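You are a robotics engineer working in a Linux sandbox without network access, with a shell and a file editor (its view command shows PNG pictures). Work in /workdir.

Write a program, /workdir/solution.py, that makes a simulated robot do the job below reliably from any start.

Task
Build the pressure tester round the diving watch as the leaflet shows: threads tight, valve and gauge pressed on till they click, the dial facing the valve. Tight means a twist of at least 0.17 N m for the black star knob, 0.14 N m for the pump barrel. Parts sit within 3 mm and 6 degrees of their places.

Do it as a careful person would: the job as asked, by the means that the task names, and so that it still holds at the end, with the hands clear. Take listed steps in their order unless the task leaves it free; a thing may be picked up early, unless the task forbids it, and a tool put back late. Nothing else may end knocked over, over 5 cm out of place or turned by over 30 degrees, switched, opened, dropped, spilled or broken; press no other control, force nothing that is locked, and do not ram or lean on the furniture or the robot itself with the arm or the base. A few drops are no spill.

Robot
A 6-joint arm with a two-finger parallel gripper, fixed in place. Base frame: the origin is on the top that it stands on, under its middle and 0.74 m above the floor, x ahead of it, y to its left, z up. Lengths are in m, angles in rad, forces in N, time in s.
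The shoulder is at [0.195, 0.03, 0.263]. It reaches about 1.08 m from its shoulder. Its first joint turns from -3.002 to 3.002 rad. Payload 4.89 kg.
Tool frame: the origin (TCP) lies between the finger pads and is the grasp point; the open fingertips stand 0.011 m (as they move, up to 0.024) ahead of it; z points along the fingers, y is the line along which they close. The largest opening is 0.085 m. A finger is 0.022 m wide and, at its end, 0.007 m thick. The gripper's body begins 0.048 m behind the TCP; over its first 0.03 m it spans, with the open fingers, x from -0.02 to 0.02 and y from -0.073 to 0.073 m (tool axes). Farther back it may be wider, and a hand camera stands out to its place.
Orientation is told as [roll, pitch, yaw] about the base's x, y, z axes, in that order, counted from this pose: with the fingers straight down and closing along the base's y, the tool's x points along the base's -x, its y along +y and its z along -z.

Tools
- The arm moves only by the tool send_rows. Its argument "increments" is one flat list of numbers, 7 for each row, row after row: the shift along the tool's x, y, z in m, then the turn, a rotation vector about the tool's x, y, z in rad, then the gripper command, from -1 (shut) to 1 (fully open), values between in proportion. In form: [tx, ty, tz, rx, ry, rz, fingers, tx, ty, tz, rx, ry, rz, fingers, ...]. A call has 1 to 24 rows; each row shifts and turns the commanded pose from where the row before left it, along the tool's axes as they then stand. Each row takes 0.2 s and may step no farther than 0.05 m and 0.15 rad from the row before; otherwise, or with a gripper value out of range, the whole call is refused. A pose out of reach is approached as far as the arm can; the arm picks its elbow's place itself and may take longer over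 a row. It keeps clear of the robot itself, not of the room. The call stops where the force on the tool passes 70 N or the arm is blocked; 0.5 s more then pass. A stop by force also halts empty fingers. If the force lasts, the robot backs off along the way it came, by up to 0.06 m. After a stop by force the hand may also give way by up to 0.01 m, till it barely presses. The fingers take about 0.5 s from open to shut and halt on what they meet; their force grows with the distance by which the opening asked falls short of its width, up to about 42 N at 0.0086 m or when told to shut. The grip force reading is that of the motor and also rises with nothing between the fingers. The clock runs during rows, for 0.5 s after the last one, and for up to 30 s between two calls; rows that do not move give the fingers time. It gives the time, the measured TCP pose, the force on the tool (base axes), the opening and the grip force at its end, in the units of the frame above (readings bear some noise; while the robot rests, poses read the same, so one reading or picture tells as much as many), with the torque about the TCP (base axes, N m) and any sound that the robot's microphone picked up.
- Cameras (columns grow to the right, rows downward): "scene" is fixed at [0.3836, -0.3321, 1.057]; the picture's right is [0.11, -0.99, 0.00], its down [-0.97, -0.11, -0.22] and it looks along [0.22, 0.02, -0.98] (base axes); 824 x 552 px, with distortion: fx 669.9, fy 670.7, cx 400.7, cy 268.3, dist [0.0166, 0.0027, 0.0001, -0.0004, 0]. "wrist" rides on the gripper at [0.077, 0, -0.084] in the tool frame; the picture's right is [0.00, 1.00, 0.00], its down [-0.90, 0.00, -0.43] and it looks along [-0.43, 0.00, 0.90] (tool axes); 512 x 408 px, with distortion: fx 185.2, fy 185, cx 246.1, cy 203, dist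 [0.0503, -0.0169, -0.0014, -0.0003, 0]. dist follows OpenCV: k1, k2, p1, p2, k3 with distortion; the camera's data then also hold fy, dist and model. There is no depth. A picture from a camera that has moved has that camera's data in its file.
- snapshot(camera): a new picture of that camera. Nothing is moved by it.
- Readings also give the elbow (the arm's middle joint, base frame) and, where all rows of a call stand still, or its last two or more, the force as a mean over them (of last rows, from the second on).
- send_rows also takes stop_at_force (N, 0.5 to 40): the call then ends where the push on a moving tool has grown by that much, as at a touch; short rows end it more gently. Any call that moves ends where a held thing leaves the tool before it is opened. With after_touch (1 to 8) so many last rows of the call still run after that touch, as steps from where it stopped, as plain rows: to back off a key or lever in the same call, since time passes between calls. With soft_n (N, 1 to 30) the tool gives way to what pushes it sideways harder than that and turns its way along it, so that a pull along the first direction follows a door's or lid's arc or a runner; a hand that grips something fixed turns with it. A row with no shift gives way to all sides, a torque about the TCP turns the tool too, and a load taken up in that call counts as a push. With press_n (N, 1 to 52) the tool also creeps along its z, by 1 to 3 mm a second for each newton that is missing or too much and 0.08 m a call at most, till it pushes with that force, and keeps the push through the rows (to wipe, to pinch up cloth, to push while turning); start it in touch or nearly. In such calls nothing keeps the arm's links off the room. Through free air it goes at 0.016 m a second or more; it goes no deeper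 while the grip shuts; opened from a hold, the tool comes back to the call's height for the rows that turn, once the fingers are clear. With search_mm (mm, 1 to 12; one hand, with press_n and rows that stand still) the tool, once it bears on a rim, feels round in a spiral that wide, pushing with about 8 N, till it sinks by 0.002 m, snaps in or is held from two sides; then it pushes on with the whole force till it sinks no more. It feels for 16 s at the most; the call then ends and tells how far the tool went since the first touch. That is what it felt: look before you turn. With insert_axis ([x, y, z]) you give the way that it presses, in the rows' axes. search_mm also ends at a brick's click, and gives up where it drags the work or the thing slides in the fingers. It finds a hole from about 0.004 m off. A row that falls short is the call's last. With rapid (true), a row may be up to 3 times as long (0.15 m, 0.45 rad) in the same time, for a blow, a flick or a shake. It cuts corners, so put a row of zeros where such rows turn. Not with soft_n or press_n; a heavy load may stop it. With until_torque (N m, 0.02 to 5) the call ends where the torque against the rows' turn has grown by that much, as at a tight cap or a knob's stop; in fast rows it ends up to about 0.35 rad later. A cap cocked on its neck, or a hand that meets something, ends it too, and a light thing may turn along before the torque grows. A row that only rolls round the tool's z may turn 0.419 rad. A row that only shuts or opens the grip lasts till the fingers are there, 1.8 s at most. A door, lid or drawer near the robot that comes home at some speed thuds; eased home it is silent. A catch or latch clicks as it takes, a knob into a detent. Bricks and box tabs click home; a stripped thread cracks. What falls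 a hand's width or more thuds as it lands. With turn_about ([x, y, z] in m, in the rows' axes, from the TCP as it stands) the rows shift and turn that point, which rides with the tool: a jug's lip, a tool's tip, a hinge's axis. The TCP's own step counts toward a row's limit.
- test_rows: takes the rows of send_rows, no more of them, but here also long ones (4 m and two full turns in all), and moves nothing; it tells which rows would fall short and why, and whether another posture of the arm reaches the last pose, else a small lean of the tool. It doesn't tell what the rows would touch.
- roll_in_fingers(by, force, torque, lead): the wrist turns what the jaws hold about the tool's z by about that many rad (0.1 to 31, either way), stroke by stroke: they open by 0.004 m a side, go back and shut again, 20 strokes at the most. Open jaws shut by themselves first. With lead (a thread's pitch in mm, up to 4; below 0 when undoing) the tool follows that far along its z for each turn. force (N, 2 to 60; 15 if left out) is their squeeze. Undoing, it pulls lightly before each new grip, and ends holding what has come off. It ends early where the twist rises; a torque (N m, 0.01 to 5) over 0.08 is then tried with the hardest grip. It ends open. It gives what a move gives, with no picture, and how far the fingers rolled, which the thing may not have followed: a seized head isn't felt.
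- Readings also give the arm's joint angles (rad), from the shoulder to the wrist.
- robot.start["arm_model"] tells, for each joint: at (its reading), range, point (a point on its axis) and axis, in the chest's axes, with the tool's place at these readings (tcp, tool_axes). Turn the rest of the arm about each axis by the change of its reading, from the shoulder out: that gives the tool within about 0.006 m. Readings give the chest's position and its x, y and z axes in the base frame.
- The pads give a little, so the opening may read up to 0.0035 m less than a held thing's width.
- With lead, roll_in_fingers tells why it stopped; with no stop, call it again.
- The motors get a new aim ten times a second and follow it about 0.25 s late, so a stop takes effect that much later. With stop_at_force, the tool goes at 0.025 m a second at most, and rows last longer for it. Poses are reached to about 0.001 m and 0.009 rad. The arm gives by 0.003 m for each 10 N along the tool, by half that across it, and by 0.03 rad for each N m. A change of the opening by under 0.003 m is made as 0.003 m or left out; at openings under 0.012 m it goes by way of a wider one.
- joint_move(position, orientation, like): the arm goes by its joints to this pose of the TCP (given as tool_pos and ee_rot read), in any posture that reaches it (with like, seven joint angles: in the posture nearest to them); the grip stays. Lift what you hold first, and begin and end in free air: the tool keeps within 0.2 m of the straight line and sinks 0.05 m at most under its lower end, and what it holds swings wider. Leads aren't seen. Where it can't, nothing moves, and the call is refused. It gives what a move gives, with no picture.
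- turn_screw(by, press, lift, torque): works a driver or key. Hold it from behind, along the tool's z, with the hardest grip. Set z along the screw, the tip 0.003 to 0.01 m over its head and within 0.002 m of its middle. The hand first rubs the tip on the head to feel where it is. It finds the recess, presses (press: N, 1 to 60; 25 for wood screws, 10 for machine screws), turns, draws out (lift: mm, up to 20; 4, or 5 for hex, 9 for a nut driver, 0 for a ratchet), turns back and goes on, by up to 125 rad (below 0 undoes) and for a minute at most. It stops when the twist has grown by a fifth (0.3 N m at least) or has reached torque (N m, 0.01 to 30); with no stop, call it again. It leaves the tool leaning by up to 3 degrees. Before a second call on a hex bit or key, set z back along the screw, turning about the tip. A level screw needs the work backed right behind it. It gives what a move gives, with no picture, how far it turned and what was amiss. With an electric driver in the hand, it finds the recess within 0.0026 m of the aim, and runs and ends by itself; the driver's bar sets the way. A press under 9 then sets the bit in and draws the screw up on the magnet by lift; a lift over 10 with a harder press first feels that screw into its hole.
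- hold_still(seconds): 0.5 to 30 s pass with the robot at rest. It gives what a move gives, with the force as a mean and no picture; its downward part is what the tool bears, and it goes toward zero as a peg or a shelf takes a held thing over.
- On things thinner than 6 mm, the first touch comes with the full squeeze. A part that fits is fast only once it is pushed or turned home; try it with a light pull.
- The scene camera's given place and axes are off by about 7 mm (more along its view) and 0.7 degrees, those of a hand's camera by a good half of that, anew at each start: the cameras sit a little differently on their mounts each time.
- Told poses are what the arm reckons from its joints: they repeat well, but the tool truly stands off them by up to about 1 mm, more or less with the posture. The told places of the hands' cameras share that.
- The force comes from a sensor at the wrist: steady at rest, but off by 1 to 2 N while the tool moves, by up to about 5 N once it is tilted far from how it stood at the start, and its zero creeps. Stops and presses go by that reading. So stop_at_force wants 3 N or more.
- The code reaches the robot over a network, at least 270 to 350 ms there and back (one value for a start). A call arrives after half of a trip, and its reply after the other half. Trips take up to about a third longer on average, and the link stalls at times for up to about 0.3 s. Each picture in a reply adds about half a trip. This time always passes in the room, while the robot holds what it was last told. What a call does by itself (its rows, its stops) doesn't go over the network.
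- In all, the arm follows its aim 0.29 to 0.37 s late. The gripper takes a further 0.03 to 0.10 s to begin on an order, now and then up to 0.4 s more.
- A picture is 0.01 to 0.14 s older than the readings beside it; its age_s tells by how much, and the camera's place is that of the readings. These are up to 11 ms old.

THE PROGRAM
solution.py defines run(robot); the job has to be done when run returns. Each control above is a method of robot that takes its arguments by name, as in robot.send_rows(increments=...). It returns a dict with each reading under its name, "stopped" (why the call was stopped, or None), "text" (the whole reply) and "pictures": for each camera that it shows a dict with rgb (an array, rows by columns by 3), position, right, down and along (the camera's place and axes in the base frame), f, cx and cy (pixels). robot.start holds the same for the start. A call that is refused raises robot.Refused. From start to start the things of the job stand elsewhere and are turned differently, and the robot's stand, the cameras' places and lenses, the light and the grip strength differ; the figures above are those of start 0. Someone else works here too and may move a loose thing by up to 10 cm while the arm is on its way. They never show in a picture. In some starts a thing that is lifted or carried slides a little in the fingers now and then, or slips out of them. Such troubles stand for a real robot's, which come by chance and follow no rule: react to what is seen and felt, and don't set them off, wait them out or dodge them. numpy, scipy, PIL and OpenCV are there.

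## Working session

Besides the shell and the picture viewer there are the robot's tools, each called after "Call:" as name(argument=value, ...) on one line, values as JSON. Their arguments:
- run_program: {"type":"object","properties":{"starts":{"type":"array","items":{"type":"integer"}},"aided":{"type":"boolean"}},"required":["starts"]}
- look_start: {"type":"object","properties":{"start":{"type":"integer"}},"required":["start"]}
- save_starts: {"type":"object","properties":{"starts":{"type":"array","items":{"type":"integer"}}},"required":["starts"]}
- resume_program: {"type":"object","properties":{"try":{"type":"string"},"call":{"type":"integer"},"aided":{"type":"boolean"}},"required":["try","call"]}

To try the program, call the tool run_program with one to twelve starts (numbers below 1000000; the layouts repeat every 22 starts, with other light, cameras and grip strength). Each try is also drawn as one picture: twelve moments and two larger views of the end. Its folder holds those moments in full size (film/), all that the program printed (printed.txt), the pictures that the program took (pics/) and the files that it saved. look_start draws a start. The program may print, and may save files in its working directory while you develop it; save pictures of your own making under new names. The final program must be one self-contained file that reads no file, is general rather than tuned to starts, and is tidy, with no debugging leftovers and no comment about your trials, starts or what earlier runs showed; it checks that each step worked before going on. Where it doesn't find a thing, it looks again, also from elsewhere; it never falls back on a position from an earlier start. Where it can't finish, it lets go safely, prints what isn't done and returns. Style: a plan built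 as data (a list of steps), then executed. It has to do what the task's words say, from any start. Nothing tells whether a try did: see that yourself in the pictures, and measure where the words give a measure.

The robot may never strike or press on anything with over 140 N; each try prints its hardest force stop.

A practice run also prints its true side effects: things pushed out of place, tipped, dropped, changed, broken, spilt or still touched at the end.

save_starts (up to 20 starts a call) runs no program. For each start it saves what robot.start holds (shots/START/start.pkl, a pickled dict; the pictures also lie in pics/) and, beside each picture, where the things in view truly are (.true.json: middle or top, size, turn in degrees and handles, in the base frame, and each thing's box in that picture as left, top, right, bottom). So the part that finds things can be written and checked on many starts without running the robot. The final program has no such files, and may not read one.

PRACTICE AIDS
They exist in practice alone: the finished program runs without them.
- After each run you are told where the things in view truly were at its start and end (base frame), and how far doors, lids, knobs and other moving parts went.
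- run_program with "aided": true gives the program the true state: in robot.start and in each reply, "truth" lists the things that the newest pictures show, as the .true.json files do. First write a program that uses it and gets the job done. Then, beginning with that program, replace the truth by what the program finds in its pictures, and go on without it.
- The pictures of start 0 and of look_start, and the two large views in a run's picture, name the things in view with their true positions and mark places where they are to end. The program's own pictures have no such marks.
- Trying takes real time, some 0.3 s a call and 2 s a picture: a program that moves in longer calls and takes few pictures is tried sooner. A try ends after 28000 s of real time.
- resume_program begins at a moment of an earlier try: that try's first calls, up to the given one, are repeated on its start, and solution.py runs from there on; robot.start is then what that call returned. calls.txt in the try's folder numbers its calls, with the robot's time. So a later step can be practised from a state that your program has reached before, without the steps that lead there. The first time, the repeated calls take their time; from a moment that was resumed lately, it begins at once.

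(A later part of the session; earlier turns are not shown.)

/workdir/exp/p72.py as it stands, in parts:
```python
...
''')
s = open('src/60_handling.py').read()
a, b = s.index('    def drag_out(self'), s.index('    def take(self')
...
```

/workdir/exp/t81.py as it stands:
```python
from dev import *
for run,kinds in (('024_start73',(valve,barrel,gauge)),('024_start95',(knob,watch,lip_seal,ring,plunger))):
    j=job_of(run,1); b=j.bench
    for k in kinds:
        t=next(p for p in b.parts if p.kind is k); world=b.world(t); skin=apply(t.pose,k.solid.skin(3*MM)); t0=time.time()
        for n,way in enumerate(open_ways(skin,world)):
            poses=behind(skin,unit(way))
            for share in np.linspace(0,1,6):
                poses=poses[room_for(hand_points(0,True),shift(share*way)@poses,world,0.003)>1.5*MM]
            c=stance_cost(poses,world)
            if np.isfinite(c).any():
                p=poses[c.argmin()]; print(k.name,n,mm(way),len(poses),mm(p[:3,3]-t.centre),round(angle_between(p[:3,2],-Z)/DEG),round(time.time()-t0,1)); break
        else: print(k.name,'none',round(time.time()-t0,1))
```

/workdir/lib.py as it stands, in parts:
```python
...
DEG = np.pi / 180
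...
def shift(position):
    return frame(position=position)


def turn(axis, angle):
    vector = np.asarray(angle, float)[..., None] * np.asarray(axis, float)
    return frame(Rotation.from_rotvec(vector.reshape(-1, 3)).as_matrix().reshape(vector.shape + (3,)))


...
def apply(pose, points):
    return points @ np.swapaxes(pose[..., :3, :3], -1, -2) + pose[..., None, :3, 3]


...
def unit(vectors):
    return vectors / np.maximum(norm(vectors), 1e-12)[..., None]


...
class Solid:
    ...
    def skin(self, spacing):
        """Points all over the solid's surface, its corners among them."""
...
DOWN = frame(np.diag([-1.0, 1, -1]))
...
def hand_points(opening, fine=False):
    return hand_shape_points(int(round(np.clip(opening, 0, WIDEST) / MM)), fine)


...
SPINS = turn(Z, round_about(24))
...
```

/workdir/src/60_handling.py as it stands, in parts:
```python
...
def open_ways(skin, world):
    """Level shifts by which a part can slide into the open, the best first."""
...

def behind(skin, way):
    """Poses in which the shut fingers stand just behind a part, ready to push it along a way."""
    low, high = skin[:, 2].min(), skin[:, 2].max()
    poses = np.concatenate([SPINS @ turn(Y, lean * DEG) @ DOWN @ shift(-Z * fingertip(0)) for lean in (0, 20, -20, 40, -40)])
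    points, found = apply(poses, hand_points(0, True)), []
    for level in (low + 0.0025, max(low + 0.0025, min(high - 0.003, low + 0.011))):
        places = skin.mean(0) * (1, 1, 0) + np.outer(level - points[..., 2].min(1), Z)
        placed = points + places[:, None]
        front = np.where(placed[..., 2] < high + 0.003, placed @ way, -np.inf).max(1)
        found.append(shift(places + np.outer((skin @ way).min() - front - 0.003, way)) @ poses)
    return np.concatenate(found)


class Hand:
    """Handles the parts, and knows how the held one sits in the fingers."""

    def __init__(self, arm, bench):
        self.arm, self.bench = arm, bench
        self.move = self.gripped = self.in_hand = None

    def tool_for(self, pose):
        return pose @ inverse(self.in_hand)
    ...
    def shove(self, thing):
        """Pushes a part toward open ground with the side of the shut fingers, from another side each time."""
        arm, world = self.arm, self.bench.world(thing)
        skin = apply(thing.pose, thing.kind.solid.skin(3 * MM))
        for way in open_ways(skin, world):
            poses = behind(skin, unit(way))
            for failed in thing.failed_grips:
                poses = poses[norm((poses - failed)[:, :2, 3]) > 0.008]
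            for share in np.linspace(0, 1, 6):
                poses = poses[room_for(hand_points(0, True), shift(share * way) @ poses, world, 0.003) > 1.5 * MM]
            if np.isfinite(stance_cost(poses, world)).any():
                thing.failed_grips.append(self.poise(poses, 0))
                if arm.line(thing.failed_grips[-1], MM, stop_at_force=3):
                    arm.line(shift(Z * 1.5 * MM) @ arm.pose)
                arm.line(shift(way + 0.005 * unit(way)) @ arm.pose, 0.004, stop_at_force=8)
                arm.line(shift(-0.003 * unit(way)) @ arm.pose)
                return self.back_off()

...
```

```bash
cd /workdir; for s in 73 95 117; do grep -E "SURVEY|DRAGGED|PRINT|located|drag|reached|in hand|Trace" runs/028_start$s/log.txt | cut -c1-200; echo; done; grep -n -B12 -A1 "DRAGGED valve" runs/028_start95/log.txt | cut -c1-170 | head -5; awk '/located valve/{f++} f==1' runs/028_start95/log.txt | head -16 | cut -c1-170
```

```text
SURVEY leaflet 0.65 boards [0.73, 0.38, 0.79, 0.74] mount [ -1.1  -1.8 -10.7] [-0.2 -0.3  0. ]  ring:81/2 stand:83/2 watch:0/1 cylinder:55/1 seal:85/1 lid:68/1 knob:79/1 knob:78/2 knob:76/1 valve:71/2
located valve 0.63 [ 635.1 -200.3    6.8] err [ 1.1 -1.3 -0.2] tilt 84.4 true 87
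reached 0.56 [ 0.3 -0.7  0.4] [-0.3 -0.2 -0.2]
in hand [-0.5  0.1 -0. ] [0.1 0.2 0.5] [0.58 0.64] err [ 1.2 -0.2 -0.9] tilt 84.3 true 87
in hand [-0.5  0.1 -0. ] [0.1 0.2 0.5] [0.68 0.7 ] err [ 0.5  0.1 -0.5] tilt 90.0 true 93
located valve 0.78 [548.2 -80.4   6.7] err [ 1.2 -1.4 -0.3] tilt 86.4 true 86
===== 2 _dragpump barrel call 81 t 194.0
located barrel 0.81 [ 563.2 -425.    13. ] err [ 0.2 -1.  -0. ] tilt 90.2 true 90
located barrel 0.8 [ 547.3 -425.2   12.9] err [ 0.3 -1.2 -0.1] tilt 90.3 true 90
DRAGGED barrel [-15.9  -0.3  -0.1]

SURVEY leaflet 0.34 boards [0.68, 0.4, 0.71, 0.58] mount [-1.7  5.2 -1.6] [-0.3 -0.3 -0.3]  ring:79/2 stand:83/1 watch:0/1 cylinder:63/1 seal:79/1 lid:0/1 knob:85/1 knob:76/1 knob:76/1 valve:68/2 gaug
===== 1 _dragred bleed valve call 50 t 123.8
located valve 0.61 [ 634.7 -200.     6.9] err [ 0.7 -1.  -0.1] tilt 84.2 true 87
located valve 0.6 [ 634.6 -200.1    7. ] err [ 0.6 -1.1 -0. ] tilt 84.0 true 87
DRAGGED valve [-0.  -0.1  0.1]
located valve 0.6 [ 634.9 -200.3    6.9] err [ 0.9 -1.3 -0.1] tilt 84.6 true 87
reached 0.58 [-0.3  0.3 -0.4] [0.2 0.1 0. ]
in hand [-0.  0. -0.] [ 0. -0. -0.] [0.68 0.69] err [ 0.1 -0.7 -0.1] tilt 84.7 true 87
in hand [-0. -0. -0.] [-0.  0.  0.] [0.75 0.75] err [-0.2 -0.8 -0. ] tilt 89.9 true 92
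located valve 0.79 [547.4 -62.2   7. ] err [ 0.4 -1.2  0. ] tilt 84.4 true 87
===== 3 _dragblack star knob call 129 t 309.6
located knob 0.73 [ 499.1 -321.4    8.2] err [ 0.1 -1.4  0.2] tilt 0.6 true 0
located knob 0.77 [ 511.6 -317.     8.3] err [-0.4 -1.   0.3] tilt 0.6 true 0
DRAGGED knob [12.5  4.4  0.1]

SURVEY leaflet 0.62 boards [0.69, 0.68, 0.76, 0.7] mount [2.6 2.5 8.5] [-0.2  0.2 -0. ]  ring:70/0 stand:78/1 watch:51/2 cylinder:59/2 seal:78/2 lid:64/1 knob:79/1 knob:75/1 knob:75/2 valve:66/2 gauge
located valve 0.64 [ 633.6 -200.     7. ] err [-0.4 -1.  -0. ] tilt 84.5 true 87
reached 0.55 [ 0.2  0.4 -0.5] [ 0.3  0.3 -0.3]
in hand [-0.   0.1 -0. ] [-0.  0.  0.] [0.63 0.67] err [-1.  -0.6  0.8] tilt 84.7 true 87
in hand [-0.  0. -0.] [-0.  0.  0.] [0.69 0.72] err [-0.5 -0.8  0.9] tilt 90.1 true 92
located valve 0.78 [546.  -64.5   6.9] err [-1.  -0.5 -0.1] tilt 84.4 true 86
===== 2 _dragdiving watch call 79 t 189.9
located watch 0.68 [ 344.3 -170.9   12.4] err [-0.7  0.1  0.4] tilt 25.3 true 23
located watch 0.67 [ 324.7 -182.4    7. ] err [-0.3 -0.4  0. ] tilt 3.2 true 0
DRAGGED watch [-19.7 -11.5  -5.4]
===== 3 _dragorange lip seal call 109 t 266.6
located seal 0.78 [407.4  90.5  15. ] err [-0.6 -0.5  1. ] tilt 0.7 true 0
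located seal 0.78 [412.   90.9  14.9] err [-1.  -0.1  0.9] tilt 0.5 true 0
DRAGGED seal [ 4.6  0.5 -0.1]

89-81 send 19  t200 [ 532.9 -263.9  161.6] F [ 0.   0.  -0.2] T [0.03, 0.01, -0.02] o 84.6 0.0  
90-82 snap 33
91-looked round valve 0.66 err [ 0.2 -1.2  0.3] tilt 81.9 true 87 [(array([ 634., -199.,    7.]), 87)]
92-83 send 10  t206 [ 645.9 -192.2   64.8] F [ 0.5  0.2 -0.5] T [-0.03, 0.08, 0.0] o 84.6 0.1  
93-84 snap 34
located valve 0.61 [ 634.7 -200.     6.9] err [ 0.7 -1.  -0.1] tilt 84.2 true 87
59 send 1  t151 [ 656.2 -237.4  126.6] F [-0.3 -0.1  0.3] T [0.01, -0.03, -0.02] o 0.0 40.8  
60 send 19  t155 [ 629.4 -175.1  167.8] F [-1.  -0.7  0.9] T [0.06, -0.19, -0.03] o 0.0 40.9  
61 send 14  t159 [ 629.5 -175.3   56.2] F [-0.3 -0.4  1.3] T [0.03, -0.13, -0.03] o 0.0 41.6  
62 send 2  t160 [ 629.3 -174.6   57.5] F [-0.9 -0.7  0.7] T [0.05, -0.14, -0.06] o 0.0 40.9  
63 send 2  t162 [ 629.3 -174.5   55.9] F [-1.  -0.9  0.8] T [0.07, -0.18, -0.06] o 0.0 40.8  
64 send 2  t163 [ 628.6 -175.5   57.5] F [-1.2 -0.3  0.9] T [0.03, -0.2, 0.0] o 0.0 41.0  
65 send 21 {'stop_at_force': 3} t168 [ 630.8 -174.9   37.2] F [-1.5 -0.2  0.9] T [0.0, -0.24, 0.0] o 0.0 41.1  
66 send 7 {'stop_at_force': 8} t170 [ 648.4 -192.5   37. ] F [-1.  -0.2  0.6] T [0.0, -0.15, -0.01] o 0.0 40.9  
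67 send 1  t172 [ 646.5 -190.4   36.8] F [-1.1  0.   0.6] T [-0.04, -0.16, 0.01] o 0.0 40.6  
68 send 3  t173 [ 646.4 -190.1   66.8] F [-1.  -0.9  0.3] T [0.07, -0.13, -0.09] o 0.0 41.0  
> locate
> look_round
69 send 5  t175 [ 646.6 -190.5  137.4] F [-1.2 -0.4  0.1] T [0.01, -0.12, -0.03] o 0.0 41.4  
70 send 1  t177 [ 646.6 -190.6  137.1] F [-0.8 -0.4  0.3] T [0.02, -0.11, -0.04] o 84.6 0.0  
71 send 6  t179 [ 682.  -198.6  161.9] F [-0.9  0.1  0. ] T [-0.04, -0.1, -0.02] o 84.6 0.1  
```

```bash
cd /workdir && cat > exp/p73.py <<'E'
from exp.sub import sub
s = open('src/60_handling.py').read()
a, b = s.index('def behind(skin'), s.index('class Hand:')
s = s[:a] + '''def behind(skin, way, height):
    """Poses in which the shut fingers stand just behind a part, so high over its foot, ready to push it along a way."""
    poses = np.concatenate([SPINS @ turn(Y, lean * DEG) @ DOWN for lean in (0, 20, -20, 40, -40)])
    points = apply(poses, hand_points(0, True))
    lowest = points[..., 2].min(1, keepdims=True)
    is_low = points[..., 2] < lowest + max(np.ptp(skin[:, 2]) - height, 0.003)
    places = skin.mean(0) - (points * is_low[..., None]).sum(1) / is_low.sum(1)[:, None]
    places[:, 2:] = skin[:, 2].min() + height - lowest
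    front = np.where(is_low, (points + places[:, None]) @ way, -np.inf).max(1)
    return shift(places + np.outer((skin @ way).min() - front - 0.003, way)) @ poses


''' + s[b:]
open('src/60_handling.py', 'w').write(s)
sub('60', '''        for way in open_ways(skin, world):
            poses = behind(skin, unit(way))
''', '''        for height, way in itertools.product((0.0025, 0.65 * np.ptp(skin[:, 2])), open_ways(skin, world)):
            poses = behind(skin, unit(way), height)
''')
sub('60', 'way + 0.005 * unit(way)', 'way + 0.008 * unit(way)')
E
python3 -m exp.p73 && python3 build.py exp/devhook.py && sed -i 's/for n,way in enumerate(open_ways(skin,world)):/for n,(h,way) in enumerate(itertools.product((0.0025,0.65*np.ptp(skin[:,2])),open_ways(skin,world))):/; s/behind(skin,unit(way))/behind(skin,unit(way),h)/' exp/t81.py && python3 exp/t81.py; cp -r src src_v6
```

```text
red bleed valve none 1.0
pump barrel 5 [-14.1 -14.1   0. ] 14 [44.4 38.  16.5] 20 0.4
pressure gauge 0 [ 17.3 -10.    0. ] 44 [-44.5  27.3  17.4] 0 0.3
black star knob 0 [20.  0.  0.] 66 [-25.8   0.   18.9] 0 0.3
diving watch 15 [-34.6 -20.    0. ] 118 [34.5 13.7 30.6] 20 1.1
orange lip seal 0 [20.  0.  0.] 111 [-39.4   1.1  23.3] 20 0.2
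black seal ring 0 [20.  0.  0.] 120 [-31.7  -3.7  26.9] 40 0.2
pump plunger 0 [20.  0.  0.] 28 [-35.9   0.1 -17.9] 0 0.1
```

Call:
run_program(starts=[139,146,149,134,135,142,144,147,148,150], aided=true)

```text
start 139: the program ran to its end; ended at 2261 s after 1103 calls; force stops 0; side effects: none; picture: runs/029_start139/film.png
truly, at the start (base frame, m): tester base middle [0.578, -0.243, 0.067], turned -45.0 degrees; black seal ring middle [0.305, -0.082, 0.019], turned -32.0 degrees; watch stand middle [0.615, -0.047, 0.02], turned -147.0 degrees; diving watch middle [0.345, -0.171, 0.012], turned 25.0 degrees; clear cylinder middle [0.49, 0.02, 0.048], turned -32.0 degrees; orange lip seal middle [0.408, 0.091, 0.014], turned 68.0 degrees; chamber lid middle [0.775, -0.281, 0.033], turned -159.0 degrees; pump plunger middle [0.919, -0.27, 0.045], turned 130.0 degrees; black star knob middle [0.664, -0.149, 0.016], turned 9.0 degrees; black star knob middle [0.79, -0.158, 0.008], turned 176.0 degrees; black star knob middle [0.499, -0.32, 0.008], turned -60.0 degrees; pressure gauge middle [0.693, -0.085, 0.01], turned 73.0 degrees; red bleed valve middle [0.634, -0.199, 0.007], turned -126.0 degrees; pump barrel middle [0.563, -0.424, 0.013], turned -180.0 degrees; pressure tester leaflet middle [0.821, 0.0, 0.133], turned -45.0 degrees; seal board middle [0.403, -0.031, 0.01], turned -32.0 degrees
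truly, at the end (base frame, m): tester base middle [0.576, -0.243, 0.067], turned -46.0 degrees; black seal ring middle [0.557, -0.22, 0.024], turned -78.0 degrees; watch stand middle [0.557, -0.22, 0.044], turned -59.0 degrees; diving watch middle [0.556, -0.222, 0.067], turned 133.0 degrees; clear cylinder middle [0.557, -0.22, 0.067], turned 87.0 degrees; chamber lid middle [0.566, -0.212, 0.13], turned -46.0 degrees; pump plunger middle [0.625, -0.29, 0.092], turned 145.0 degrees; black star knob middle [0.513, -0.207, 0.129], turned -74.0 degrees; black star knob middle [0.568, -0.264, 0.129], turned 32.0 degrees; black star knob middle [0.59, -0.188, 0.129], turned -131.0 degrees; pressure gauge middle [0.558, -0.22, 0.171], turned -46.0 degrees; red bleed valve middle [0.539, -0.238, 0.136], turned 101.0 degrees; pump barrel middle [0.625, -0.291, 0.071], turned -127.0 degrees; knob board middle [0.659, -0.151, 0.004], turned -47.0 degrees; pump board middle [0.784, -0.353, 0.022], turned -45.0 degrees; pressure tester leaflet middle [0.821, 0.0, 0.133], turned -45.0 degrees

start 146: the program ran to its end; ended at 2119 s after 1050 calls; force stops 0; side effects: none; picture: runs/029_start146/film.png
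truly, at the start (base frame, m): tester base middle [0.237, -0.48, 0.067], turned -90.0 degrees; black seal ring middle [0.222, -0.21, 0.019], turned -90.0 degrees; watch stand middle [0.119, -0.497, 0.02], turned -34.0 degrees; diving watch middle [0.338, -0.185, 0.015], turned -36.0 degrees; clear cylinder middle [0.413, -0.363, 0.048], turned -43.0 degrees; orange lip seal middle [0.083, -0.374, 0.006], turned -99.0 degrees; chamber lid middle [0.244, -0.704, 0.034], turned 59.0 degrees; pump plunger middle [0.368, -0.77, 0.053], turned 118.0 degrees; black star knob middle [0.449, -0.51, 0.008], turned 102.0 degrees; black star knob middle [0.455, -0.441, 0.008], turned 86.0 degrees; black star knob middle [0.079, -0.645, 0.008], turned 17.0 degrees; pressure gauge middle [0.485, -0.786, 0.01], turned -103.0 degrees; red bleed valve middle [0.425, -0.723, 0.015], turned -173.0 degrees; pump barrel middle [0.349, -0.47, 0.016], turned -171.0 degrees; knob board middle [0.39, -0.48, 0.004], turned -94.0 degrees; seal board middle [0.317, -0.266, 0.01], turned -90.0 degrees
truly, at the end (base frame, m): tester base middle [0.235, -0.48, 0.067], turned -91.0 degrees; black seal ring middle [0.237, -0.45, 0.024], turned -27.0 degrees; watch stand middle [0.237, -0.451, 0.044], turned 85.0 degrees; diving watch middle [0.236, -0.45, 0.067], turned 89.0 degrees; clear cylinder middle [0.237, -0.451, 0.067], turned -30.0 degrees; chamber lid middle [0.249, -0.451, 0.13], turned -92.0 degrees; pump plunger middle [0.235, -0.549, 0.092], turned 102.0 degrees; black star knob middle [0.283, -0.452, 0.129], turned 69.0 degrees; black star knob middle [0.215, -0.41, 0.129], turned -16.0 degrees; black star knob middle [0.213, -0.49, 0.129], turned -175.0 degrees; pressure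 gauge middle [0.238, -0.451, 0.171], turned -91.0 degrees; red bleed valve middle [0.212, -0.45, 0.136], turned -111.0 degrees; pump barrel middle [0.235, -0.548, 0.071], turned -86.0 degrees; knob board middle [0.391, -0.48, 0.004], turned -93.0 degrees; pump board middle [0.305, -0.704, 0.022], turned -90.0 degrees; pressure tester leaflet middle [0.581, -0.48, 0.133], turned -90.0 degrees

start 149: the program ran to its end; ended at 2414 s after 1115 calls; force stops 0; side effects: none; picture: runs/029_start149/film.png
truly, at the start (base frame, m): tester base middle [0.507, -0.172, 0.067], turned -45.0 degrees; black seal ring middle [0.226, -0.026, 0.019], turned -55.0 degrees; watch stand middle [0.449, -0.307, 0.02], turned -84.0 degrees; diving watch middle [0.404, 0.067, 0.015], turned 169.0 degrees; clear cylinder middle [0.432, -0.019, 0.048], turned -75.0 degrees; orange lip seal middle [0.322, -0.272, 0.006], turned 81.0 degrees; chamber lid middle [0.632, -0.434, 0.022], turned 158.0 degrees; pump plunger middle [0.657, -0.047, 0.045], turned 12.0 degrees; black star knob middle [0.548, 0.039, 0.008], turned -137.0 degrees; black star knob middle [0.62, -0.011, 0.008], turned -131.0 degrees; black star knob middle [0.872, -0.187, 0.008], turned -174.0 degrees; pressure gauge middle [0.754, -0.397, 0.015], turned -170.0 degrees; red bleed valve middle [0.722, -0.089, 0.007], turned -164.0 degrees; pump barrel middle [0.639, -0.127, 0.019], turned -62.0 degrees
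truly, at the end (base frame, m): tester base middle [0.503, -0.169, 0.067], turned -49.0 degrees; black seal ring middle [0.484, -0.146, 0.024], turned 78.0 degrees; watch stand middle [0.484, -0.145, 0.044], turned -155.0 degrees; diving watch middle [0.483, -0.146, 0.067], turned 132.0 degrees; clear cylinder middle [0.484, -0.146, 0.067], turned -49.0 degrees; chamber lid middle [0.493, -0.138, 0.13], turned -49.0 degrees; pump plunger middle [0.549, -0.22, 0.092], turned -69.0 degrees; black star knob middle [0.519, -0.115, 0.129], turned 107.0 degrees; black star knob middle [0.493, -0.191, 0.129], turned 39.0 degrees; pressure gauge middle [0.485, -0.146, 0.171], turned -49.0 degrees; red bleed valve middle [0.465, -0.163, 0.136], turned -48.0 degrees; pump barrel middle [0.549, -0.219, 0.071], turned -51.0 degrees; knob board middle [0.601, -0.078, 0.004], turned -45.0 degrees; pump board middle [0.713, -0.282, 0.022], turned -45.0 degrees; pressure tester leaflet middle [0.751, 0.075, 0.133], turned -44.0 degrees; seal board middle [0.335, -0.016, 0.01], turned -55.0 degrees

start 134: the program ran to its end; ended at 2640 s after 1257 calls; force stops 0; side effects: none; picture: runs/029_start134/film.png
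truly, at the start (base frame, m): tester base middle [0.518, -0.301, 0.067], turned -69.0 degrees; black seal ring middle [0.336, -0.03, 0.019], turned -50.0 degrees; watch stand middle [0.684, -0.123, 0.028], turned 83.0 degrees; diving watch middle [0.389, 0.053, 0.017], turned 123.0 degrees; clear cylinder middle [0.644, -0.207, 0.044], turned 96.0 degrees; orange lip seal middle [0.378, -0.139, 0.014], turned 163.0 degrees; chamber lid middle [0.678, -0.417, 0.032], turned -42.0 degrees; pump plunger middle [0.923, -0.264, 0.045], turned -23.0 degrees; black star knob middle [0.597, -0.129, 0.012], turned -86.0 degrees; black star knob middle [0.753, -0.137, 0.008], turned 45.0 degrees; black star knob middle [0.64, -0.061, 0.011], turned 91.0 degrees; pressure gauge middle [0.811, -0.325, 0.018], turned 91.0 degrees; red bleed valve middle [0.998, -0.296, 0.007], turned -118.0 degrees; pump barrel middle [0.858, -0.358, 0.021], turned -17.0 degrees; seal board middle [0.444, -0.011, 0.01], turned -50.0 degrees; knob board middle [0.672, -0.149, 0.004], turned -45.0 degrees
truly, at the end (base frame, m): tester base middle [0.516, -0.299, 0.067], turned -69.0 degrees; black seal ring middle [0.508, -0.27, 0.024], turned 16.0 degrees; watch stand middle [0.507, -0.27, 0.044], turned -152.0 degrees; diving watch middle [0.506, -0.271, 0.067], turned 110.0 degrees; clear cylinder middle [0.507, -0.27, 0.067], turned -169.0 degrees; chamber lid middle [0.518, -0.266, 0.13], turned -69.0 degrees; pump plunger middle [0.542, -0.362, 0.092], turned -136.0 degrees; black star knob middle [0.55, -0.254, 0.129], turned -80.0 degrees; black star knob middle [0.5, -0.315, 0.129], turned 164.0 degrees; black star knob middle [0.472, -0.241, 0.129], turned -75.0 degrees; pressure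 gauge middle [0.508, -0.27, 0.171], turned -69.0 degrees; red bleed valve middle [0.484, -0.279, 0.136], turned -82.0 degrees; pump barrel middle [0.542, -0.362, 0.071], turned -121.0 degrees; pump board middle [0.784, -0.369, 0.022], turned -51.0 degrees; knob board middle [0.672, -0.148, 0.004], turned -45.0 degrees; mainspring barrel middle [0.853, -0.559, 0.029], turned -45.0 degrees
press the valve on: the red bleed valve has been moved
press the valve on: the part slipped out of the fingers
press the gauge on, its dial facing the valve: the pressure gauge has been moved

start 135: the program ran to its end; ended at 2212 s after 1093 calls; force stops 0; side effects: none; picture: runs/029_start135/film.png
truly, at the start (base frame, m): tester base middle [0.244, -0.589, 0.067], turned -89.0 degrees; black seal ring middle [0.21, -0.301, 0.019], turned -90.0 degrees; watch stand middle [0.437, -0.334, 0.028], turned 30.0 degrees; diving watch middle [0.308, -0.229, 0.007], turned -50.0 degrees; clear cylinder middle [0.439, -0.439, 0.046], turned 2.0 degrees; orange lip seal middle [0.246, -0.383, 0.014], turned 75.0 degrees; chamber lid middle [0.116, -0.729, 0.017], turned 89.0 degrees; pump plunger middle [0.373, -0.698, 0.045], turned 84.0 degrees; black star knob middle [0.455, -0.642, 0.008], turned 26.0 degrees; black star knob middle [0.421, -0.573, 0.008], turned 145.0 degrees; black star knob middle [0.413, -0.497, 0.008], turned -137.0 degrees; pressure gauge middle [0.384, -0.645, 0.018], turned -149.0 degrees; red bleed valve middle [0.413, -0.919, 0.007], turned -105.0 degrees; pump barrel middle [0.417, -0.874, 0.02], turned 101.0 degrees; seal board middle [0.305, -0.356, 0.01], turned -90.0 degrees; pressure tester leaflet middle [0.581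, -0.58, 0.133], turned -90.0 degrees
truly, at the end (base frame, m): tester base middle [0.241, -0.588, 0.067], turned -89.0 degrees; black seal ring middle [0.243, -0.558, 0.024], turned 0.0 degrees; watch stand middle [0.243, -0.558, 0.044], turned -1.0 degrees; diving watch middle [0.242, -0.558, 0.067], turned 89.0 degrees; clear cylinder middle [0.243, -0.558, 0.067], turned -26.0 degrees; chamber lid middle [0.254, -0.559, 0.13], turned -90.0 degrees; pump plunger middle [0.244, -0.657, 0.092], turned 114.0 degrees; black star knob middle [0.22, -0.598, 0.129], turned -167.0 degrees; black star knob middle [0.289, -0.558, 0.129], turned 103.0 degrees; black star knob middle [0.219, -0.519, 0.129], turned -106.0 degrees; pressure gauge middle [0.243, -0.559, 0.171], turned -91.0 degrees; red bleed valve middle [0.217, -0.559, 0.136], turned -12.0 degrees; pump barrel middle [0.244, -0.656, 0.071], turned -146.0 degrees; knob board middle [0.369, -0.58, 0.004], turned -90.0 degrees; pump board middle [0.305, -0.804, 0.022], turned -90.0 degrees; pressure tester leaflet middle [0.581, -0.58, 0.133], turned -90.0 degrees
lay the watch on the stand: the diving watch is stuck

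start 142: the program ran to its end; ended at 2429 s after 1165 calls; force stops 0; side effects: none; picture: runs/029_start142/film.png
truly, at the start (base frame, m): tester base middle [0.237, -0.48, 0.067], turned -90.0 degrees; black seal ring middle [0.21, -0.201, 0.019], turned -90.0 degrees; watch stand middle [0.073, -0.322, 0.02], turned 176.0 degrees; diving watch middle [0.348, -0.321, 0.015], turned -55.0 degrees; clear cylinder middle [0.416, -0.1, 0.04], turned -144.0 degrees; orange lip seal middle [0.262, -0.33, 0.014], turned 128.0 degrees; chamber lid middle [0.219, -0.778, 0.025], turned -134.0 degrees; pump plunger middle [0.378, -0.784, 0.053], turned 5.0 degrees; black star knob middle [0.31, -0.509, 0.012], turned -99.0 degrees; black star knob middle [0.358, -0.408, 0.016], turned 115.0 degrees; black star knob middle [0.13, -0.401, 0.008], turned 165.0 degrees; pressure gauge middle [0.422, -0.578, 0.01], turned 114.0 degrees; red bleed valve middle [0.437, -0.723, 0.015], turned 117.0 degrees; pump barrel middle [0.415, -0.497, 0.017], turned -80.0 degrees; pump board middle [0.305, -0.704, 0.022], turned -90.0 degrees; knob board middle [0.356, -0.493, 0.004], turned -88.0 degrees
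truly, at the end (base frame, m): tester base middle [0.236, -0.478, 0.067], turned -91.0 degrees; black seal ring middle [0.239, -0.448, 0.024], turned -76.0 degrees; watch stand middle [0.239, -0.448, 0.044], turned -96.0 degrees; diving watch middle [0.237, -0.448, 0.067], turned 90.0 degrees; clear cylinder middle [0.239, -0.448, 0.067], turned -129.0 degrees; chamber lid middle [0.25, -0.449, 0.13], turned -91.0 degrees; pump plunger middle [0.237, -0.546, 0.092], turned -116.0 degrees; black star knob middle [0.284, -0.449, 0.129], turned 119.0 degrees; black star knob middle [0.215, -0.488, 0.129], turned 63.0 degrees; pressure gauge middle [0.239, -0.448, 0.171], turned -91.0 degrees; red bleed valve middle [0.213, -0.448, 0.136], turned -160.0 degrees; pump barrel middle [0.237, -0.546, 0.071], turned -155.0 degrees; knob board middle [0.356, -0.493, 0.004], turned -88.0 degrees; pump board middle [0.305, -0.704, 0.022], turned -90.0 degrees; pressure tester leaflet middle [0.581, -0.48, 0.133], turned -90.0 degrees; seal board middle [0.307, -0.255, 0.01], turned -91.0 degrees

start 144: the program ran to its end; ended at 2094 s after 986 calls; force stops 0; side effects: none; picture: runs/029_start144/film.png
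truly, at the start (base frame, m): tester base middle [0.246, -0.468, 0.067], turned -90.0 degrees; black seal ring middle [0.207, -0.185, 0.019], turned -86.0 degrees; watch stand middle [0.329, -0.253, 0.028], turned -29.0 degrees; diving watch middle [0.361, -0.348, 0.007], turned 5.0 degrees; clear cylinder middle [0.427, -0.18, 0.048], turned -142.0 degrees; orange lip seal middle [0.191, -0.294, 0.014], turned 134.0 degrees; chamber lid middle [0.199, -0.688, 0.025], turned -164.0 degrees; pump plunger middle [0.245, -0.799, 0.053], turned -176.0 degrees; black star knob middle [0.09, -0.503, 0.008], turned -132.0 degrees; black star knob middle [0.36, -0.563, 0.016], turned 2.0 degrees; black star knob middle [0.416, -0.396, 0.008], turned -107.0 degrees; pressure gauge middle [0.456, -0.809, 0.01], turned 132.0 degrees; red bleed valve middle [0.182, -0.803, 0.015], turned -34.0 degrees; pump barrel middle [0.09, -0.683, 0.017], turned 57.0 degrees; seal board middle [0.305, -0.233, 0.01], turned -86.0 degrees; pressure tester leaflet middle [0.581, -0.48, 0.133], turned -90.0 degrees
truly, at the end (base frame, m): tester base middle [0.245, -0.465, 0.067], turned -90.0 degrees; black seal ring middle [0.247, -0.435, 0.024], turned -95.0 degrees; watch stand middle [0.247, -0.435, 0.044], turned 19.0 degrees; diving watch middle [0.246, -0.434, 0.067], turned 89.0 degrees; clear cylinder middle [0.247, -0.435, 0.067], turned 99.0 degrees; chamber lid middle [0.258, -0.435, 0.13], turned -91.0 degrees; pump plunger middle [0.246, -0.533, 0.092], turned 169.0 degrees; black star knob middle [0.224, -0.395, 0.129], turned 119.0 degrees; black star knob middle [0.293, -0.435, 0.129], turned 161.0 degrees; black star knob middle [0.224, -0.475, 0.129], turned 129.0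 degrees; pressure gauge middle [0.247, -0.435, 0.171], turned -90.0 degrees; red bleed valve middle [0.221, -0.434, 0.137], turned -161.0 degrees; pump barrel middle [0.246, -0.533, 0.071], turned 115.0 degrees; knob board middle [0.369, -0.531, 0.004], turned -86.0 degrees; pump board middle [0.251, -0.736, 0.022], turned -90.0 degrees; pressure tester leaflet middle [0.581, -0.48, 0.133], turned -90.0 degrees

start 147: the program ran to its end; ended at 2364 s after 1150 calls; force stops 0; side effects: none; picture: runs/029_start147/film.png
truly, at the start (base frame, m): tester base middle [0.237, -0.48, 0.067], turned -90.0 degrees; black seal ring middle [0.216, -0.205, 0.019], turned -91.0 degrees; watch stand middle [0.078, -0.448, 0.02], turned -61.0 degrees; diving watch middle [0.335, -0.502, 0.011], turned -172.0 degrees; clear cylinder middle [0.35, -0.108, 0.04], turned -20.0 degrees; orange lip seal middle [0.087, -0.289, 0.006], turned 163.0 degrees; chamber lid middle [0.145, -0.651, 0.023], turned 100.0 degrees; pump plunger middle [0.259, -0.662, 0.053], turned 163.0 degrees; black star knob middle [0.349, -0.439, 0.016], turned 88.0 degrees; black star knob middle [0.449, -0.396, 0.008], turned 10.0 degrees; black star knob middle [0.45, -0.483, 0.008], turned -23.0 degrees; pressure gauge middle [0.405, -0.69, 0.018], turned 7.0 degrees; red bleed valve middle [0.482, -0.748, 0.007], turned 69.0 degrees; pump barrel middle [0.346, -0.831, 0.012], turned -107.0 degrees; knob board middle [0.373, -0.477, 0.004], turned -86.0 degrees; pressure tester leaflet middle [0.581, -0.48, 0.133], turned -90.0 degrees
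truly, at the end (base frame, m): tester base middle [0.237, -0.48, 0.067], turned -90.0 degrees; black seal ring middle [0.239, -0.45, 0.024], turned -76.0 degrees; watch stand middle [0.239, -0.45, 0.044], turned 29.0 degrees; diving watch middle [0.237, -0.45, 0.067], turned 90.0 degrees; clear cylinder middle [0.239, -0.449, 0.067], turned 11.0 degrees; chamber lid middle [0.251, -0.45, 0.13], turned -90.0 degrees; pump plunger middle [0.24, -0.548, 0.092], turned 164.0 degrees; black star knob middle [0.285, -0.45, 0.129], turned -31.0 degrees; black star knob middle [0.216, -0.489, 0.129], turned 19.0 degrees; black star knob middle [0.216, -0.41, 0.129], turned 49.0 degrees; pressure gauge middle [0.24, -0.45, 0.171], turned -89.0 degrees; red bleed valve middle [0.214, -0.45, 0.136], turned 73.0 degrees; pump barrel middle [0.239, -0.548, 0.071], turned -179.0 degrees; knob board middle [0.373, -0.477, 0.004], turned -86.0 degrees; pump board middle [0.305, -0.704, 0.022], turned -90.0 degrees; pressure tester leaflet middle [0.581, -0.48, 0.133], turned -90.0 degrees
press the gauge on, its dial facing the valve: the pressure gauge does not sit right

start 148: the program ran to its end; ended at 2222 s after 1090 calls; force stops 1, the hardest at 70 N; side effects: none; picture: runs/029_start148/film.png
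truly, at the start (base frame, m): tester base middle [0.578, -0.244, 0.067], turned -46.0 degrees; black seal ring middle [0.361, -0.064, 0.019], turned -45.0 degrees; watch stand middle [0.534, -0.074, 0.028], turned 56.0 degrees; diving watch middle [0.398, 0.078, 0.007], turned 3.0 degrees; clear cylinder middle [0.387, -0.291, 0.04], turned 107.0 degrees; orange lip seal middle [0.479, -0.134, 0.014], turned -139.0 degrees; chamber lid middle [0.81, -0.432, 0.025], turned 71.0 degrees; pump plunger middle [0.843, -0.248, 0.053], turned -147.0 degrees; black star knob middle [0.474, -0.342, 0.008], turned -4.0 degrees; black star knob middle [0.759, -0.137, 0.008], turned -23.0 degrees; black star knob middle [0.726, -0.098, 0.008], turned -165.0 degrees; pressure gauge middle [0.813, -0.29, 0.018], turned 148.0 degrees; red bleed valve middle [0.678, -0.485, 0.007], turned -99.0 degrees; pump barrel middle [0.976, -0.294, 0.017], turned -71.0 degrees; seal board middle [0.467, -0.036, 0.01], turned -45.0 degrees
truly, at the end (base frame, m): tester base middle [0.577, -0.245, 0.067], turned -45.0 degrees; black seal ring middle [0.557, -0.222, 0.024], turned 46.0 degrees; watch stand middle [0.557, -0.222, 0.044], turned 56.0 degrees; clear cylinder middle [0.557, -0.222, 0.067], turned 93.0 degrees; chamber lid middle [0.565, -0.214, 0.13], turned -46.0 degrees; pump plunger middle [0.626, -0.292, 0.092], turned 168.0 degrees; black star knob middle [0.59, -0.19, 0.129], turned 31.0 degrees; black star knob middle [0.568, -0.266, 0.129], turned -32.0 degrees; black star knob middle [0.513, -0.21, 0.129], turned 46.0 degrees; pressure gauge middle [0.557, -0.222, 0.171], turned -45.0 degrees; red bleed valve middle [0.539, -0.24, 0.136], turned -170.0 degrees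; pump barrel middle [0.626, -0.292, 0.071], turned 138.0 degrees; knob board middle [0.672, -0.148, 0.004], turned -45.0 degrees; pump board middle [0.793, -0.335, 0.022], turned -48.0 degrees; pressure tester leaflet middle [0.821, 0.0, 0.133], turned -45.0 degrees; seal board middle [0.467, -0.036, 0.01], turned -45.0 degrees

start 150: the program ran to its end; ended at 2099 s after 1052 calls; force stops 0; side effects: none; picture: runs/029_start150/film.png
truly, at the start (base frame, m): tester base middle [0.204, -0.574, 0.067], turned -27.0 degrees; black seal ring middle [0.21, -0.301, 0.019], turned -90.0 degrees; watch stand middle [0.301, -0.297, 0.028], turned -25.0 degrees; diving watch middle [0.301, -0.205, 0.007], turned 56.0 degrees; clear cylinder middle [0.422, -0.309, 0.048], turned -32.0 degrees; orange lip seal middle [0.22, -0.411, 0.014], turned -179.0 degrees; chamber lid middle [0.148, -0.757, 0.023], turned -74.0 degrees; pump plunger middle [0.299, -0.917, 0.045], turned -23.0 degrees; black star knob middle [0.456, -0.678, 0.008], turned 103.0 degrees; black star knob middle [0.443, -0.618, 0.008], turned 72.0 degrees; black star knob middle [0.365, -0.666, 0.016], turned -20.0 degrees; pressure gauge middle [0.327, -0.836, 0.018], turned 54.0 degrees; red bleed valve middle [0.233, -0.883, 0.015], turned 86.0 degrees; pump barrel middle [0.453, -0.496, 0.013], turned 166.0 degrees; seal board middle [0.305, -0.356, 0.01], turned -90.0 degrees; pressure tester leaflet middle [0.581, -0.58, 0.133], turned -90.0 degrees
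truly, at the end (base frame, m): tester base middle [0.203, -0.573, 0.067], turned -26.0 degrees; black seal ring middle [0.177, -0.558, 0.024], turned 105.0 degrees; watch stand middle [0.177, -0.559, 0.044], turned 174.0 degrees; diving watch middle [0.176, -0.56, 0.067], turned 153.0 degrees; clear cylinder middle [0.177, -0.558, 0.067], turned -59.0 degrees; chamber lid middle [0.182, -0.548, 0.13], turned -27.0 degrees; pump plunger middle [0.265, -0.602, 0.092], turned 41.0 degrees; black star knob middle [0.202, -0.597, 0.129], turned -23.0 degrees; black star knob middle [0.131, -0.561, 0.129], turned 35.0 degrees; black star knob middle [0.197, -0.517, 0.129], turned 75.0 degrees; pressure gauge middle [0.177, -0.558, 0.171], turned -27.0 degrees; red bleed valve middle [0.165, -0.582, 0.137], turned -70.0 degrees; pump barrel middle [0.265, -0.602, 0.071], turned -77.0 degrees; knob board middle [0.37, -0.58, 0.004], turned -90.0 degrees; pump board middle [0.305, -0.804, 0.022], turned -90.0 degrees; pressure tester leaflet middle [0.581, -0.58, 0.133], turned -90.0 degrees
```

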